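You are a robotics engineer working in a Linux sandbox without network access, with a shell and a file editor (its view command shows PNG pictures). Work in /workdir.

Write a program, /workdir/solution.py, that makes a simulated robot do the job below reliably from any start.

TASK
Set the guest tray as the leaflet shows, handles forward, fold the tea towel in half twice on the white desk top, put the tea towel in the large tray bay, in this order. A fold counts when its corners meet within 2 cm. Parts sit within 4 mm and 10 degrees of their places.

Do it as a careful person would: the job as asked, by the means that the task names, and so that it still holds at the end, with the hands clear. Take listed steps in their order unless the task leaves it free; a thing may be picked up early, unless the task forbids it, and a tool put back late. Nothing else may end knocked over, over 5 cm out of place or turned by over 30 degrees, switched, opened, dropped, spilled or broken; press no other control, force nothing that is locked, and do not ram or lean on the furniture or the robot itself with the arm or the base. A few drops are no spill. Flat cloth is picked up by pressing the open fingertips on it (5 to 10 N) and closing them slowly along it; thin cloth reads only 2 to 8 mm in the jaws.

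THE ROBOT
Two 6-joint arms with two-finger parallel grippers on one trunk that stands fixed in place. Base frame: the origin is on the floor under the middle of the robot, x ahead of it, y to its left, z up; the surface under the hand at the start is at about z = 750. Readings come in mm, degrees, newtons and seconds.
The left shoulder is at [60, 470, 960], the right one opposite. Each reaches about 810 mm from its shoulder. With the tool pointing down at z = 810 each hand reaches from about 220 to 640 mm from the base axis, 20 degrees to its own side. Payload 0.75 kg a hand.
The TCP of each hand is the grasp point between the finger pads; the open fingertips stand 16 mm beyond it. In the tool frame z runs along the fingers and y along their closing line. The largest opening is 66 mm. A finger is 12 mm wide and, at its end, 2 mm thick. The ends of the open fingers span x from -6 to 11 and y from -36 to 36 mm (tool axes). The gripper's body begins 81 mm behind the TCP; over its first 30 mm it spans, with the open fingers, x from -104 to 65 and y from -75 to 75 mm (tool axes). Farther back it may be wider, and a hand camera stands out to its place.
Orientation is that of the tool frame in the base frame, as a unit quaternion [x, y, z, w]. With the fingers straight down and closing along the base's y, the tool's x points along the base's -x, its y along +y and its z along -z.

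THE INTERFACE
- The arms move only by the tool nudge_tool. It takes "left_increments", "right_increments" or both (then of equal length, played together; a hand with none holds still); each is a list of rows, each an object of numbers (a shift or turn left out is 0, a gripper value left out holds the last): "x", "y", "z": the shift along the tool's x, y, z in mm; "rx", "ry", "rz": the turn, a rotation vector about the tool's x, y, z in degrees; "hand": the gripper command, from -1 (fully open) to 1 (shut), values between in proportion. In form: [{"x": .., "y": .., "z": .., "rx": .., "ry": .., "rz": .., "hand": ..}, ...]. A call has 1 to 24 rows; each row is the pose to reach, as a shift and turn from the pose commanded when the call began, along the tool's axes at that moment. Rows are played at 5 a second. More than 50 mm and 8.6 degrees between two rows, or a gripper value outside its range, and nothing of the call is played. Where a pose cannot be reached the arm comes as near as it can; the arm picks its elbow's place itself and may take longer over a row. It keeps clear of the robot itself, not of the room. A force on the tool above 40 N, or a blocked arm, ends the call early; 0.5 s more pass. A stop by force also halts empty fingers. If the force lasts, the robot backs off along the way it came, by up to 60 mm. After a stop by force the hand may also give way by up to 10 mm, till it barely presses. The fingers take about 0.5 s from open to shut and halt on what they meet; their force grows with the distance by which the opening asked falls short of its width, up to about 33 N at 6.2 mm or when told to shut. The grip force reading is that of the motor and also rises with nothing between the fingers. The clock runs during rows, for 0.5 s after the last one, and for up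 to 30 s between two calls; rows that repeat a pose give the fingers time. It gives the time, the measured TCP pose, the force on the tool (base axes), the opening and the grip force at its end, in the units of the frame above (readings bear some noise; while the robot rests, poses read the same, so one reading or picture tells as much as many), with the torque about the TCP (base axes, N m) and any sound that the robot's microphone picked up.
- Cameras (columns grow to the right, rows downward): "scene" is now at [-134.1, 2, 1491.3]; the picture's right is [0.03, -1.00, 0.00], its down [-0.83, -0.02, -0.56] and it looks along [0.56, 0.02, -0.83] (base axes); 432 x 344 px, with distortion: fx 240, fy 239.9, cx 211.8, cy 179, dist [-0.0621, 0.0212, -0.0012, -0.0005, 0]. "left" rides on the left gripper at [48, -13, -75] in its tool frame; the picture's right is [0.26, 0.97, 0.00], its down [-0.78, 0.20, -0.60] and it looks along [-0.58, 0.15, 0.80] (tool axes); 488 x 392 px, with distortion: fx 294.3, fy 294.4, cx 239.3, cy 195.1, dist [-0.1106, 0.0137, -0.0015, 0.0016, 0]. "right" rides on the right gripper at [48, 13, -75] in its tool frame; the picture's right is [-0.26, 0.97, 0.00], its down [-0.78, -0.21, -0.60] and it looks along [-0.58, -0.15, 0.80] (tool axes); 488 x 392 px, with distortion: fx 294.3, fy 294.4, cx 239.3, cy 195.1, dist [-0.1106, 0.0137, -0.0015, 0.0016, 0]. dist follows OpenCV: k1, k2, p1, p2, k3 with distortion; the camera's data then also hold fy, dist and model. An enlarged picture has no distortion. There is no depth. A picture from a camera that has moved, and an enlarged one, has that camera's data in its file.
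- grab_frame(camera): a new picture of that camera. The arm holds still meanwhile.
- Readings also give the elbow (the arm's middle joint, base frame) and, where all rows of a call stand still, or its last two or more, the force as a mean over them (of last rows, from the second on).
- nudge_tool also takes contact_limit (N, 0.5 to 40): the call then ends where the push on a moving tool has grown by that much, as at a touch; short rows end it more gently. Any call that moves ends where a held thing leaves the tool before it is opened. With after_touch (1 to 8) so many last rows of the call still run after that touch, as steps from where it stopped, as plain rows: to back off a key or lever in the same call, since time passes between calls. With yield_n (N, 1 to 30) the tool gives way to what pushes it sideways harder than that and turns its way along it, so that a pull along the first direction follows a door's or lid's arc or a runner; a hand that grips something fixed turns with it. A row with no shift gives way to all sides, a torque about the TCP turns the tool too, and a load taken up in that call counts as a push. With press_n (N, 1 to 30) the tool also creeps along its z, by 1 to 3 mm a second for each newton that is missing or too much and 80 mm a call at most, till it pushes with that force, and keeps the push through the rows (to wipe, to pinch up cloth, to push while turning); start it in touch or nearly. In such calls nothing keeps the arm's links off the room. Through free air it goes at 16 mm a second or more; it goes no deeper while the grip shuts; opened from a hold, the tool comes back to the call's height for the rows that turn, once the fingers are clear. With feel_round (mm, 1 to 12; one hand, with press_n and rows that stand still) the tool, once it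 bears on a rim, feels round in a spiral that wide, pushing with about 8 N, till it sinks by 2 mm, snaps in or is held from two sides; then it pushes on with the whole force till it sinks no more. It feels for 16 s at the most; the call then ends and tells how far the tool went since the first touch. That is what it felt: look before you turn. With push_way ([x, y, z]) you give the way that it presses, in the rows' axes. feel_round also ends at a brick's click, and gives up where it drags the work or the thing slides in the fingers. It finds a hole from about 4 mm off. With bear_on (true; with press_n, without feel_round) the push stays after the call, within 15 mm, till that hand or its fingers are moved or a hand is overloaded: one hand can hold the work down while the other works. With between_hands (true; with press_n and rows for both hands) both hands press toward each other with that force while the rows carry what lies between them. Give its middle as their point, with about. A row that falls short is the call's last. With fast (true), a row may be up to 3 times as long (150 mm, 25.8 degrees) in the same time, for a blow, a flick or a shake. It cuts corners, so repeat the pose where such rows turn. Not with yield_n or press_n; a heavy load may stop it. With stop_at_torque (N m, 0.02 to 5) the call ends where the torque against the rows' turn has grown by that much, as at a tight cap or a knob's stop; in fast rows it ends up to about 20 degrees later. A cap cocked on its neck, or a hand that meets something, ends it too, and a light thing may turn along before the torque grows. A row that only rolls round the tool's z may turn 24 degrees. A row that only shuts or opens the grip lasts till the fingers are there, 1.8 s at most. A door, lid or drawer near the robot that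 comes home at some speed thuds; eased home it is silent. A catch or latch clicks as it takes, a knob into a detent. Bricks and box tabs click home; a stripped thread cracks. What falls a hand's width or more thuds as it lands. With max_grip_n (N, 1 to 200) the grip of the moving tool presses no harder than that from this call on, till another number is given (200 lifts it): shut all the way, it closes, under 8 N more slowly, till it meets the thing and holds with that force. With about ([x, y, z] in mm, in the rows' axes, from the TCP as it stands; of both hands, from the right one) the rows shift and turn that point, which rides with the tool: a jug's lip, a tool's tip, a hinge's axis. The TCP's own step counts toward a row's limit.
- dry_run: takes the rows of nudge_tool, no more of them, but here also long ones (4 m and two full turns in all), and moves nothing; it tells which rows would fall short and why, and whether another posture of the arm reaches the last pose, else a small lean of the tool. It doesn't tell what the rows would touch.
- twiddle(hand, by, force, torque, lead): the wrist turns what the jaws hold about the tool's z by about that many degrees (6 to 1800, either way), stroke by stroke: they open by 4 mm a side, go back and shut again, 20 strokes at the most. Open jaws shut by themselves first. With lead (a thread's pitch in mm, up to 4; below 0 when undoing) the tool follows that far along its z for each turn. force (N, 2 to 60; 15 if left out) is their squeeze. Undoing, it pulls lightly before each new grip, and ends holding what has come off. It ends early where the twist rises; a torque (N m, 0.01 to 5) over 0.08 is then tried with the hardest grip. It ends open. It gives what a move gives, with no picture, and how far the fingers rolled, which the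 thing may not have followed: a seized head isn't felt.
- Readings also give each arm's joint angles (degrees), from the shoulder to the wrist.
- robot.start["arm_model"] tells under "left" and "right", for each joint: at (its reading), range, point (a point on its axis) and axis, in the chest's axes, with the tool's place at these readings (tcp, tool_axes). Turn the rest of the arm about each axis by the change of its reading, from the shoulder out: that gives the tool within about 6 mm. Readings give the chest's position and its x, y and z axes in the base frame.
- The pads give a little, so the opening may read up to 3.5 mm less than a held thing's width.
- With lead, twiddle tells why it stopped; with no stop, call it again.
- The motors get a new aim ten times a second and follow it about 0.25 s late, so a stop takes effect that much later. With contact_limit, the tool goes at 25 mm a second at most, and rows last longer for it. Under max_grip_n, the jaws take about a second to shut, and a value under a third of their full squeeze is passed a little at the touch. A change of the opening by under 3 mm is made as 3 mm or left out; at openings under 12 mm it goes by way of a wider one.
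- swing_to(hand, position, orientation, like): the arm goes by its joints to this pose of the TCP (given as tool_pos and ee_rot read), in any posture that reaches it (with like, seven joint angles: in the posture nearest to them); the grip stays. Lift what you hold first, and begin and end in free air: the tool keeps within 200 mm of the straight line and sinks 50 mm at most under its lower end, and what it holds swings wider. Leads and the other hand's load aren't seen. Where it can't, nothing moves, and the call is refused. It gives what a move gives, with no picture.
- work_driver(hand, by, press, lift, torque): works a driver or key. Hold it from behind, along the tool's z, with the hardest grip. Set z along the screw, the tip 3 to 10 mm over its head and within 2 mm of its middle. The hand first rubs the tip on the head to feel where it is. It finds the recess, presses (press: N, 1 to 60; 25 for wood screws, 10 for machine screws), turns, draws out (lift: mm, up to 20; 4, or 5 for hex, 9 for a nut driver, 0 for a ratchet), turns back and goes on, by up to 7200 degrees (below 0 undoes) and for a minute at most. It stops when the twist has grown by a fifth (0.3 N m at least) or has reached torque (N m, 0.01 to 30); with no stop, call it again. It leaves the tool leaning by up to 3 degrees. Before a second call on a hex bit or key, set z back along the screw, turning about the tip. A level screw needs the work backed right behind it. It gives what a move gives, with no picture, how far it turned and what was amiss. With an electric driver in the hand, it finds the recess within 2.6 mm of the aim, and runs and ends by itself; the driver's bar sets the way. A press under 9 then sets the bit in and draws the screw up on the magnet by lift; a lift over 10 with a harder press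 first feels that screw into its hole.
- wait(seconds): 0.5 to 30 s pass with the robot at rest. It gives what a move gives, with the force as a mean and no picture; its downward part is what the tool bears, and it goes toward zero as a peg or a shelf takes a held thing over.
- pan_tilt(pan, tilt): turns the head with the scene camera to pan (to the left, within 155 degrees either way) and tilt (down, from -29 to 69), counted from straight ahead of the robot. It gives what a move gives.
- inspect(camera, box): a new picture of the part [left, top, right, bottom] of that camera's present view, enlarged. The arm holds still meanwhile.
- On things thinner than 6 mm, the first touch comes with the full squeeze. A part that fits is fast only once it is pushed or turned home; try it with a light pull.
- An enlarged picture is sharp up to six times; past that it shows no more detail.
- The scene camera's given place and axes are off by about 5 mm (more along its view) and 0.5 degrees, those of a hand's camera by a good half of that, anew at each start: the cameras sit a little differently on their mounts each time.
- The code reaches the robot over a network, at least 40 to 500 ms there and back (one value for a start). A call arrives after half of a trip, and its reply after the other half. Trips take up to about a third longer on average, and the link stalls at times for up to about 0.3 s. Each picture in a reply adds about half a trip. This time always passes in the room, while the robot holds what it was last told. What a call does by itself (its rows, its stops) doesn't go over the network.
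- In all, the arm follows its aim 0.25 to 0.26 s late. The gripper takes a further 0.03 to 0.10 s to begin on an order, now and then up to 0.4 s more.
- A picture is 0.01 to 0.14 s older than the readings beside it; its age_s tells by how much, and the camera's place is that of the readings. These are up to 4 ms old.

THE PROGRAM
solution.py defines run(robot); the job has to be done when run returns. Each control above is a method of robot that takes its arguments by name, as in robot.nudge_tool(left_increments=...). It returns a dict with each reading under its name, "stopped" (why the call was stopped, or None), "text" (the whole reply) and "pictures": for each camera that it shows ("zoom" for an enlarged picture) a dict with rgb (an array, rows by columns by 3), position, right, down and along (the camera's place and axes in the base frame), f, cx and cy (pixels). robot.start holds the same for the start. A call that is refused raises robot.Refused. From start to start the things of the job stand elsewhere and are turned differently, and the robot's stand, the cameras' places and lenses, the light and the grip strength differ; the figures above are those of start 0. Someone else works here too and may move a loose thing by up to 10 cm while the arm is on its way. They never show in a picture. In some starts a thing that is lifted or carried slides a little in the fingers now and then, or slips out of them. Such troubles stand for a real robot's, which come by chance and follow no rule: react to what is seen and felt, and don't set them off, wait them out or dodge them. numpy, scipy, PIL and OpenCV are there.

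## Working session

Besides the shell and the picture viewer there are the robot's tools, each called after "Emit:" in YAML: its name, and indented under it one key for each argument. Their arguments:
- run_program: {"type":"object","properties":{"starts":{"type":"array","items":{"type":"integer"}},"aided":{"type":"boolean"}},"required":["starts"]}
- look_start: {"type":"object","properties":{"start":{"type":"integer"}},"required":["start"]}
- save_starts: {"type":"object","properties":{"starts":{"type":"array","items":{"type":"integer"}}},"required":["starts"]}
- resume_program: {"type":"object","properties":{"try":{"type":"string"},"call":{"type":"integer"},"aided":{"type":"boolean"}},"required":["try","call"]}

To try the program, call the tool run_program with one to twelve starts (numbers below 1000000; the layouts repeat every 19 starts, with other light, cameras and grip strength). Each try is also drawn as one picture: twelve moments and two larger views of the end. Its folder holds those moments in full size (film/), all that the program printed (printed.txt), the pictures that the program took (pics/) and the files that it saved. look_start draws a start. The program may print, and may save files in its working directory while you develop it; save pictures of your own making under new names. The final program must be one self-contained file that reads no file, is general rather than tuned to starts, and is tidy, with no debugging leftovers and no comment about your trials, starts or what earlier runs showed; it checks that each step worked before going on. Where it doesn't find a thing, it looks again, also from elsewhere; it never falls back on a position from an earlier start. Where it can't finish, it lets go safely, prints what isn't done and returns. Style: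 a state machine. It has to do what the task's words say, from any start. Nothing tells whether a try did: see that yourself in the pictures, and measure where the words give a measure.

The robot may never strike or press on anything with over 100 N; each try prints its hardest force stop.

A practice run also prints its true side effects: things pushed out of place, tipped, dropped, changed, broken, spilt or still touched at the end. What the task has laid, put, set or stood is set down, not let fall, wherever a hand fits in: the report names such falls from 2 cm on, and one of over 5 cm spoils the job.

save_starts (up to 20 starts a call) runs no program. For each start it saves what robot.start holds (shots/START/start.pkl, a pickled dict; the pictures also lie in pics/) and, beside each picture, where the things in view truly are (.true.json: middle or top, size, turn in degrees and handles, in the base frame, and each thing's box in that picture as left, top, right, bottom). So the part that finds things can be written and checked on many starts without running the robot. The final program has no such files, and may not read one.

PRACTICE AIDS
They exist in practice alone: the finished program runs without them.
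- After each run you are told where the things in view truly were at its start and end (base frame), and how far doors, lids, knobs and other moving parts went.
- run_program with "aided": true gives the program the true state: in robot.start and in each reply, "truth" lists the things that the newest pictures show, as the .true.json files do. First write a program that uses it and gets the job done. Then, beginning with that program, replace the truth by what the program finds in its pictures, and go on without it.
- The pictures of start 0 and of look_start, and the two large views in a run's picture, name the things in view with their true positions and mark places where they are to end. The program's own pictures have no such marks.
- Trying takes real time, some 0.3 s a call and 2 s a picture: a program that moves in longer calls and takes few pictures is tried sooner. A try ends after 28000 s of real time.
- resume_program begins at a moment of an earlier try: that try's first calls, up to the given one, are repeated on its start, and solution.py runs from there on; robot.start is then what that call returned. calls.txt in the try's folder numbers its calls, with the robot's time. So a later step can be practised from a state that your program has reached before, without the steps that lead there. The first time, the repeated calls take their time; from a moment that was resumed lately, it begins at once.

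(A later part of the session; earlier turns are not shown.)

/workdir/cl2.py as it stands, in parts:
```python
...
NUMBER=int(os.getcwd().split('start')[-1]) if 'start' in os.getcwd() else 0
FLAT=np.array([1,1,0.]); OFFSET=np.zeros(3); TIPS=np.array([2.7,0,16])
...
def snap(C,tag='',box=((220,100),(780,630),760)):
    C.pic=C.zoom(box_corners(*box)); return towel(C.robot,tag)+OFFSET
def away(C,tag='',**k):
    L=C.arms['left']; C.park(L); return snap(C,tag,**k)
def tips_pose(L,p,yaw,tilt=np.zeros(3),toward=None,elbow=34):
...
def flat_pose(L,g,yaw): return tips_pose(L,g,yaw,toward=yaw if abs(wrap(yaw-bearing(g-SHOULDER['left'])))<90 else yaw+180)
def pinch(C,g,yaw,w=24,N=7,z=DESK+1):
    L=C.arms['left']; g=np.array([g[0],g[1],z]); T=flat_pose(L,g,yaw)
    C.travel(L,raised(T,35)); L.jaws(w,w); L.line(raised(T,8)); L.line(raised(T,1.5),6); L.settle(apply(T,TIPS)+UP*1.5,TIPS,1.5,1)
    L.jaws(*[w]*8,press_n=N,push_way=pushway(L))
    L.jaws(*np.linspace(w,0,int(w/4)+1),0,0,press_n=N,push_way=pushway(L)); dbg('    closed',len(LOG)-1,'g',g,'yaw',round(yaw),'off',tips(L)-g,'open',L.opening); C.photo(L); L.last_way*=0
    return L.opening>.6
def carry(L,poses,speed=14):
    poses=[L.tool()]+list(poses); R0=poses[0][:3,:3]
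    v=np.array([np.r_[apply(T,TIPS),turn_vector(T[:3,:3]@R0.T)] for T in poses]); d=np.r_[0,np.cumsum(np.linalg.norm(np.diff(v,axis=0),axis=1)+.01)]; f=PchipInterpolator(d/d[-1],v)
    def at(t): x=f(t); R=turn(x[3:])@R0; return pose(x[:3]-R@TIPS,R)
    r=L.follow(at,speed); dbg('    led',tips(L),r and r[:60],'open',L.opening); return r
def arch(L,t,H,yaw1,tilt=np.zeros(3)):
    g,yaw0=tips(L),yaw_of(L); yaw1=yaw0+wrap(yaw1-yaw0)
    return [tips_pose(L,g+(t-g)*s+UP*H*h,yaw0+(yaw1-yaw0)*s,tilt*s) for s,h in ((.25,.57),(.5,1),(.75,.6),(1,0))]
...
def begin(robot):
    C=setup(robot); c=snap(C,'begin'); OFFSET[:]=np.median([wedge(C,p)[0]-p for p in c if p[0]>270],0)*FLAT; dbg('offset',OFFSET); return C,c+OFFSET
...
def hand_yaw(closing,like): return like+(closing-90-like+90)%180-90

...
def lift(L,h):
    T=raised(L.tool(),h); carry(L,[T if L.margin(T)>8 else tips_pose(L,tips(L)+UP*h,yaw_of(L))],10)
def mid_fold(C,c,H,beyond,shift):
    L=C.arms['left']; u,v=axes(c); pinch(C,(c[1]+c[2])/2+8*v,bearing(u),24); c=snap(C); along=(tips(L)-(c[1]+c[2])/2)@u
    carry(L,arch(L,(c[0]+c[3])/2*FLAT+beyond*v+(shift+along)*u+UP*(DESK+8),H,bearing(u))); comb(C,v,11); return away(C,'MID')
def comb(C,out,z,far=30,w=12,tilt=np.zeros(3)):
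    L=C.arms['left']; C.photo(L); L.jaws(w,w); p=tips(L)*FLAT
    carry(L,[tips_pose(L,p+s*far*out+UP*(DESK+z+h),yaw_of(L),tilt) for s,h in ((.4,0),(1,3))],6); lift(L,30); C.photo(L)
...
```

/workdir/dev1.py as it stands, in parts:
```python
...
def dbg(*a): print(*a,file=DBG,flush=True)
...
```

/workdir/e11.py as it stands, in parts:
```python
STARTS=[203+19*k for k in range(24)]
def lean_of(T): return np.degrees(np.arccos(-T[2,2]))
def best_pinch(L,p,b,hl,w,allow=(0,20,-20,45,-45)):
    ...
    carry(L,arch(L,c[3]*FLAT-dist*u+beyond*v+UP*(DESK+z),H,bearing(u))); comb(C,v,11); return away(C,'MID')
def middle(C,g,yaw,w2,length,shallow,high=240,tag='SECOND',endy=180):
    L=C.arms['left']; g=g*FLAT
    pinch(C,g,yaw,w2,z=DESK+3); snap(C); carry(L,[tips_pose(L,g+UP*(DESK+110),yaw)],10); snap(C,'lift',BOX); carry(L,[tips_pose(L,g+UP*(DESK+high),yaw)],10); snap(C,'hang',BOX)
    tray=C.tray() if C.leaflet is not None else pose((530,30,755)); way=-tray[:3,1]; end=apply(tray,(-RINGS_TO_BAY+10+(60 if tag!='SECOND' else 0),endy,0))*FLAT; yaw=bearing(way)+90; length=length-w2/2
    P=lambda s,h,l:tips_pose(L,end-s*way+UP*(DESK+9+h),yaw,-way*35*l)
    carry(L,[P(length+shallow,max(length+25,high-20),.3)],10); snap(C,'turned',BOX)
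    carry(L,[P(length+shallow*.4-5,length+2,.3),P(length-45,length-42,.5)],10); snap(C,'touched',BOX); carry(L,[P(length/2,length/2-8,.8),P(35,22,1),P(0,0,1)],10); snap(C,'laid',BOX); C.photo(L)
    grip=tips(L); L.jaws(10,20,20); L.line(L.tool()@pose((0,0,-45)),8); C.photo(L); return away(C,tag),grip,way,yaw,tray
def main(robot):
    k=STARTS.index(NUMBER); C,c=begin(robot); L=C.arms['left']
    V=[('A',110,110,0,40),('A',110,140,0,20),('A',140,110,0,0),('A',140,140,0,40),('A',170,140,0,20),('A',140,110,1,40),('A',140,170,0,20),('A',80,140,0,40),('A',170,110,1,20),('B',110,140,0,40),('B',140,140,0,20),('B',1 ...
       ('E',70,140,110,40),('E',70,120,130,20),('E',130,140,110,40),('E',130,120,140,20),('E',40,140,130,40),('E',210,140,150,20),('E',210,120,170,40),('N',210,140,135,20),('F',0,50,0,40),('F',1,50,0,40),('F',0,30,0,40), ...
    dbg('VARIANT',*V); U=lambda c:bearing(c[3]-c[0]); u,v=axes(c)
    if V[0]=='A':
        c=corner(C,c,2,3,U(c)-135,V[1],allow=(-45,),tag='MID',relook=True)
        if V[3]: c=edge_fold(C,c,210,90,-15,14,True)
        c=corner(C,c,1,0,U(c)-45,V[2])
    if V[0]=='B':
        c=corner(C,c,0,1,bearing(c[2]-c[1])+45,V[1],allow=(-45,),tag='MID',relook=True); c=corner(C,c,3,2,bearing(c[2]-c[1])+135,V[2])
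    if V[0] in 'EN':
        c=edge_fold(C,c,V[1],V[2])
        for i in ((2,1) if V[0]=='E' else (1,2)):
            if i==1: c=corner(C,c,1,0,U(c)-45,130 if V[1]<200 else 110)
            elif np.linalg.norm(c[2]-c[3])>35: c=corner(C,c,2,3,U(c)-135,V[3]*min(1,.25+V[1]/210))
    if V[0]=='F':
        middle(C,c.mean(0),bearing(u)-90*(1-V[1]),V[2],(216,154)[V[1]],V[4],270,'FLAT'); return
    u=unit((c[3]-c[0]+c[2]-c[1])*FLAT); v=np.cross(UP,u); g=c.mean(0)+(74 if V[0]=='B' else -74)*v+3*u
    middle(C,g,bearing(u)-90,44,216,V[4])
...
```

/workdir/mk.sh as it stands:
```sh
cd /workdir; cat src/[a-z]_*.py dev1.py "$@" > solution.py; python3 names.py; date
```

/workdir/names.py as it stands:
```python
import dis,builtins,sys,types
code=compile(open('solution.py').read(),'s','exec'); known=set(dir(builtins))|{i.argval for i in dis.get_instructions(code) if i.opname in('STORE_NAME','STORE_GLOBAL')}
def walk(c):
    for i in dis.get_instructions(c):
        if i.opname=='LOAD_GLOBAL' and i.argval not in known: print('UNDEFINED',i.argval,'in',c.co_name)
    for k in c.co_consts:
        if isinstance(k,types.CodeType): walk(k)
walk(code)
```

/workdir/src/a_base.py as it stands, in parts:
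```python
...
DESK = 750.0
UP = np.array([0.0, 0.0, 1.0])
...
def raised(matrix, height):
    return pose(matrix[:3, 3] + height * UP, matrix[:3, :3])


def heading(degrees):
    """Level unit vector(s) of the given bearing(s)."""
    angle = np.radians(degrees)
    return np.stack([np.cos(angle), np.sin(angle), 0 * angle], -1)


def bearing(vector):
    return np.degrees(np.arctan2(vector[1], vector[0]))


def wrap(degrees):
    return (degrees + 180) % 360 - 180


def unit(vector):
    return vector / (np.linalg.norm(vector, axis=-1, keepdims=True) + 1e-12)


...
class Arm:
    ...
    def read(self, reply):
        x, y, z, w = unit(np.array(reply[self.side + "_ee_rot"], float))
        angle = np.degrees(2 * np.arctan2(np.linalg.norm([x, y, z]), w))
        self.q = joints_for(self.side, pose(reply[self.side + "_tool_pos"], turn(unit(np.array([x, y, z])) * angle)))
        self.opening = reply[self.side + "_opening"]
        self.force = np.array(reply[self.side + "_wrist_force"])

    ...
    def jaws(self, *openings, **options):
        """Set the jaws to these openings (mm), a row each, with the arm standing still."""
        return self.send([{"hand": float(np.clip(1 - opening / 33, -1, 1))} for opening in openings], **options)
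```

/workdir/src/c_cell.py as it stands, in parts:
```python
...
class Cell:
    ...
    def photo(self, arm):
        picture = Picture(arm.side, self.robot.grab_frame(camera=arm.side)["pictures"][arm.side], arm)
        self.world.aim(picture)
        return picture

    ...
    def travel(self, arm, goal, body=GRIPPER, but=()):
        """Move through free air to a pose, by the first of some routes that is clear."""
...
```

View /workdir/v/c.png

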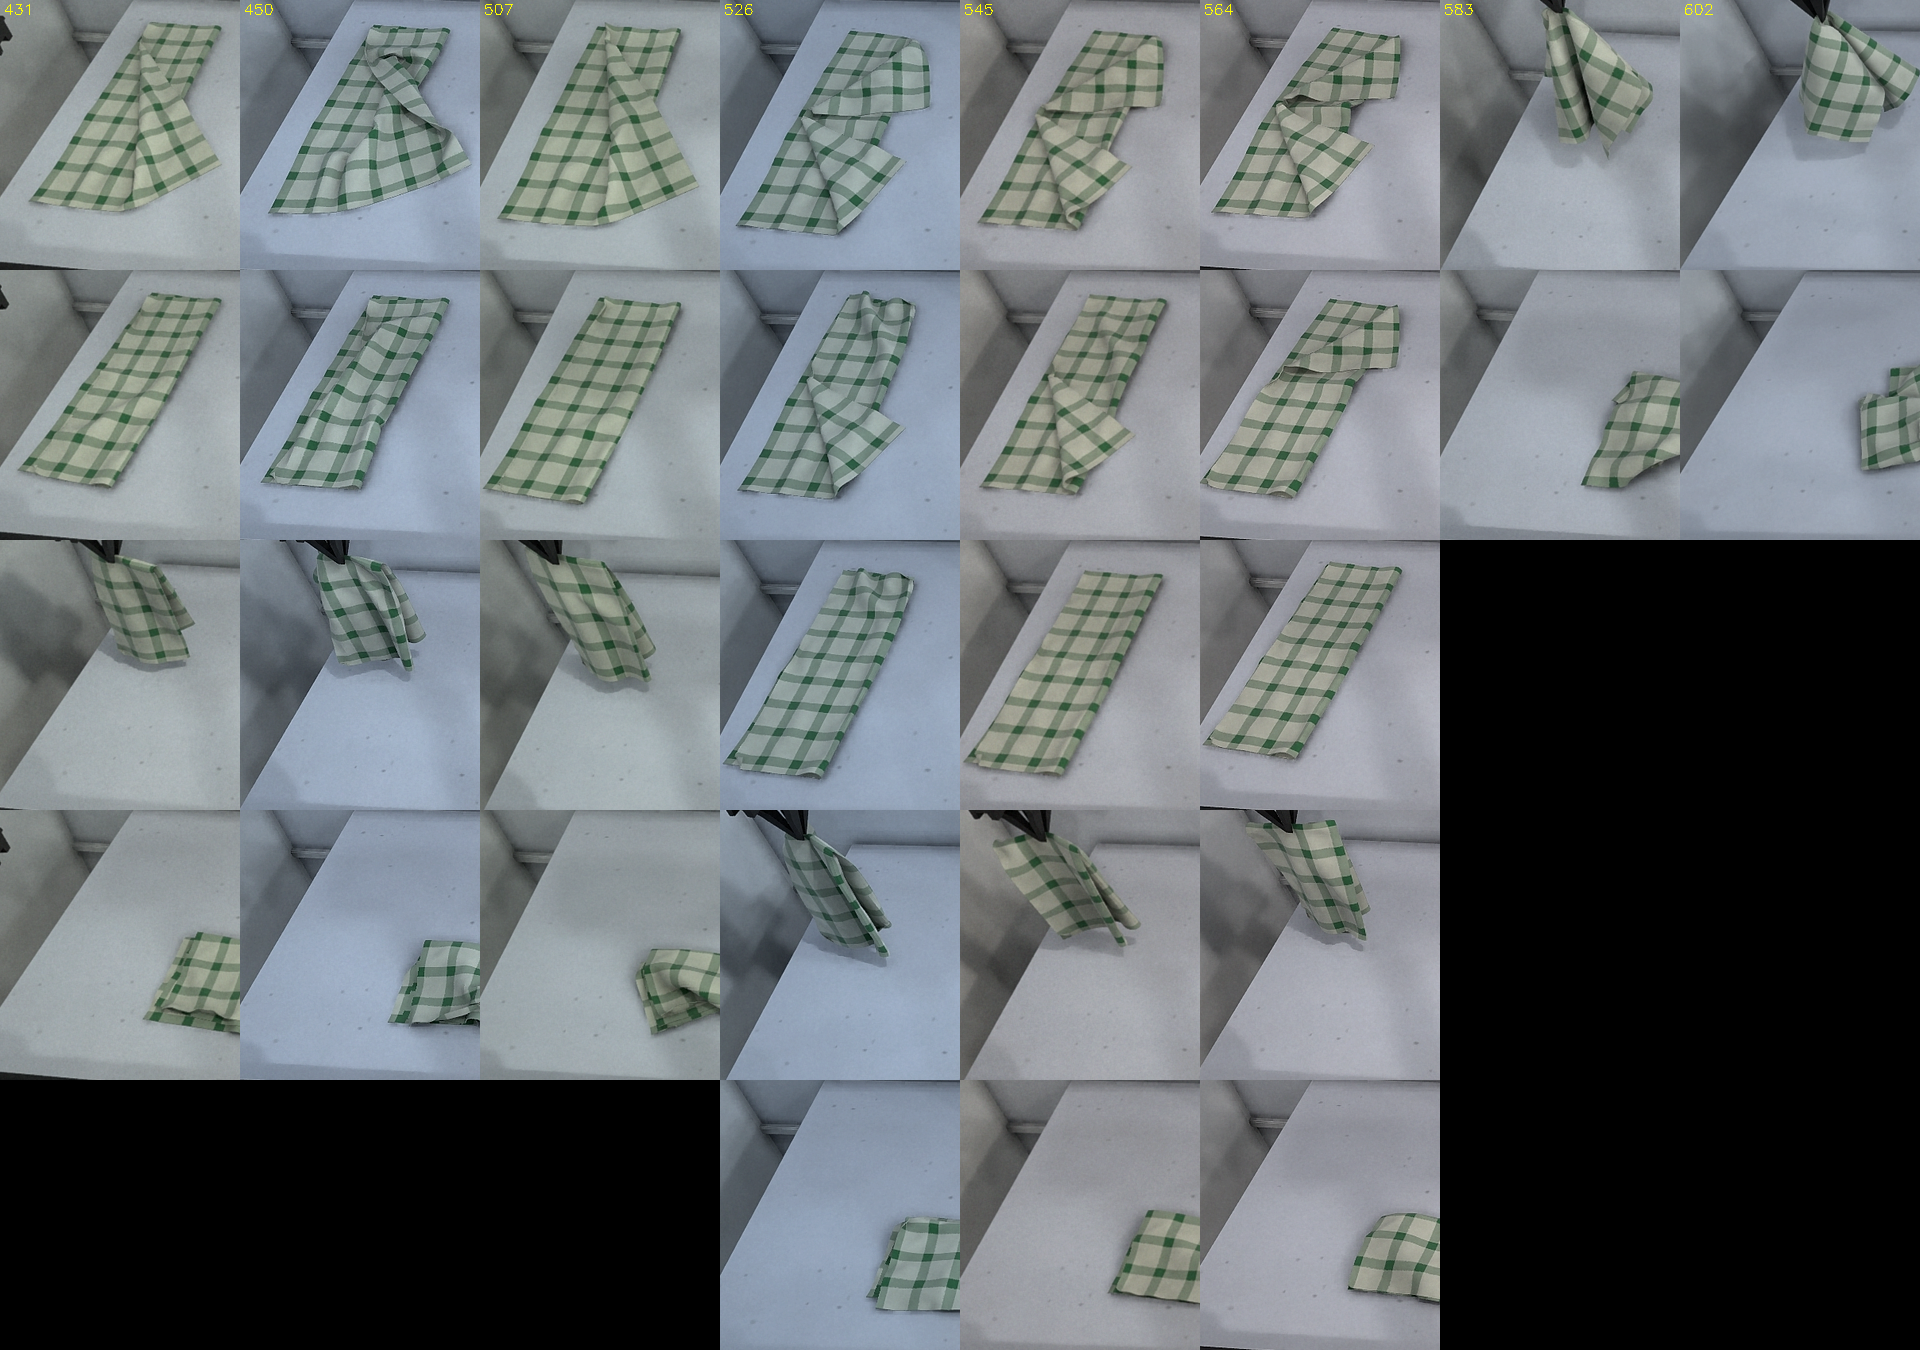

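```bash
cd /workdir; python3 - <<'E'
s=open('e11.py').read()
head=s[:s.index('def main(robot)')]
head=head.replace("def middle(C,g,yaw,w2,length,shallow,high=240,tag='SECOND',endy=180):","def middle(C,g,yaw,w2,length,shallow,high=240,tag='SECOND',endy=180):")
open('cl3.py','w').write(head.replace("STARTS=[203+19*k for k in range(24)]\n",""))
E
cat > e12.py <<'E'
STARTS=[203+19*k for k in range(24)]
def flap2(C,c,far,d,H,z=20,hl=22,short=8,relook=True):
    L=C.arms['left']; i,j=(2,3) if far>0 else (1,0); w=hl+2; u=unit((c[3]-c[0])*FLAT); v=np.cross(UP,u)
    for attempt in range(3):
        p,b=wedge(C,c[i]); dbg('   wedge',p-c[i],b,C.score); turned=45*far*(d>0); way=b-turned; yaw0=hand_yaw(way,-30*far)
        C.travel(L,raised(flat_pose(L,p+10*heading(b)+22*heading(yaw0+180),yaw0),55)); L.jaws(40,40); C.pic=C.photo(L); p2,b2=wedge(C,p,12); dbg('   hand',p2-c[i],b2,C.score)
        if C.score>.7: p,b=p2,b2
        way=b-turned; yaw0=hand_yaw(way,yaw0); out=v if d else heading(bearing(v)-40*far); yaw1=yaw0+wrap(bearing(out)-way)
        if pinch(C,p+(hl-w/2)*heading(way)+d*heading(way+90*far),yaw0,w):
            aim=lambda c:c[j]*FLAT-short*out-d*far*u+UP*(DESK+z)
            c=snap(C); path=arch(L,aim(c),H,yaw1)
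            if not carry(L,path[:2]):
                c2=snap(C,'apex')
                if not relook: c2=c
                path[2][:3,3]+=(c2[j]-c[j])*FLAT*.5
                if not carry(L,[path[2],tips_pose(L,aim(c2),yaw1)]): break
        L.jaws(w,w); lift(L,30); c=away(C,'MISS'); hl+=2; w+=2
    snap(C,'down'); comb(C,out,11); return away(C,'FLAP')
def direct(C,c,d,hl,H,z,short=10,zc=16):
    L=C.arms['left']; u=unit((c[3]-c[0])*FLAT); v=np.cross(UP,u); w=hl+2; p=(c[0]+c[1])/2*FLAT; way=heading(bearing(u)-45*(d==0)); out=heading(bearing(u)+45*(d==0))
    if d==0: p=p+min((c[1]-c[0])@way,0)*0
    yaw0=hand_yaw(bearing(way),-90 if d else -100); 
    pinch(C,p+(hl-w/2)*way-d*v,yaw0,w,z=DESK+3); c=snap(C); yaw1=yaw0+wrap(bearing(out)-bearing(way))
    aim=lambda c:(c[2]+c[3])/2*FLAT-d*v-short*out+UP*(DESK+z)
    path=arch(L,aim(c),H,yaw1); carry(L,path[:2]); c=snap(C,'hang'); carry(L,[path[2],tips_pose(L,aim(c),yaw1)]); snap(C,'down'); comb(C,out,zc,w=16); return away(C,'SECOND')
def main(robot):
    k=STARTS.index(NUMBER); C,c=begin(robot); L=C.arms['left']
    V=[(150,0,150,0,130),(165,0,150,0,110),(150,0,170,0,110),(165,0,170,0,130),(150,40,130,40,110),(165,40,150,40,110),(150,60,130,60,110),(165,60,110,60,90),(150,40,160,40,130),(165,60,150,60,130),(150,25,150,25,110),(150,80,120,80,100)][k%12]
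    S=[('M',1),('C',0,26,190,25),('E',74,24,190,25),('M',-1),('M',1),('E',50,24,190,35),('M',-1),('C',0,26,200,35),('M',1),('E',74,18,190,30),('M',-1),('M',1),
       ('C',0,34,190,25),('M',-1),('M',1),('E',74,24,200,45),('M',-1),('M',1),('C',0,22,190,25),('M',1),('E',40,24,190,25),('M',-1),('M',1),('M',-1)][k]
    dbg('VARIANT',*V,*S); c=mid_fold(C,c,V[0],-20,-3)
    for far in ((1,-1) if k<12 else (-1,1)): c=flap2(C,c,far,*(V[1:3] if far>0 else V[3:5]))
    u=unit((c[3]-c[0]+c[2]-c[1])*FLAT); v=np.cross(UP,u)
    if S[0]=='M': middle(C,c.mean(0)-74*v+3*u,bearing(u)-90*S[1],44,216,40)
    else: direct(C,c,*S[1:])
if os.environ.get('MOCK'):
    STATE=[np.array([[302,592,752],[281,298,751],[697,271,754],[713,568,752.]])]; N=[0]
    def towel(robot,tag=''):
        c=STATE[0]
        if tag=='MID': c[1],c[2]=(440,400,751),(560,390,751)
        if tag=='FLAP': i=2 if (c[2,1]<400 and STARTS.index(NUMBER)<12) or c[1,1]>500 else 1; c[i]=c[3 if i==2 else 0]
        return c.copy()
    def wedge(C,p,r=0): C.score=1; return p,(50 if p[0]>480 else 112)
E
sh mk.sh cl2.py cl3.py e12.py; python3 mock.py $(seq 203 19 640) 2>&1 | grep -v ^real
```

```text
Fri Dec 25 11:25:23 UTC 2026
203 ok 59 140
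222 ok 58 133
241 ok 58 133
260 ok 59 140
279 ok 60 141
298 ok 58 133
317 ok 60 140
336 ok 58 133
355 ok 60 142
374 ok 58 133
393 ok 60 140
412 ok 60 140
431 ok 58 134
450 ok 60 140
469 ok 60 141
488 ok 58 134
507 ok 60 139
526 ok 60 141
545 ok 58 133
564 ok 60 140
583 ok 58 133
602 ok 60 141
621 ok 60 141
640 ok 60 139
```

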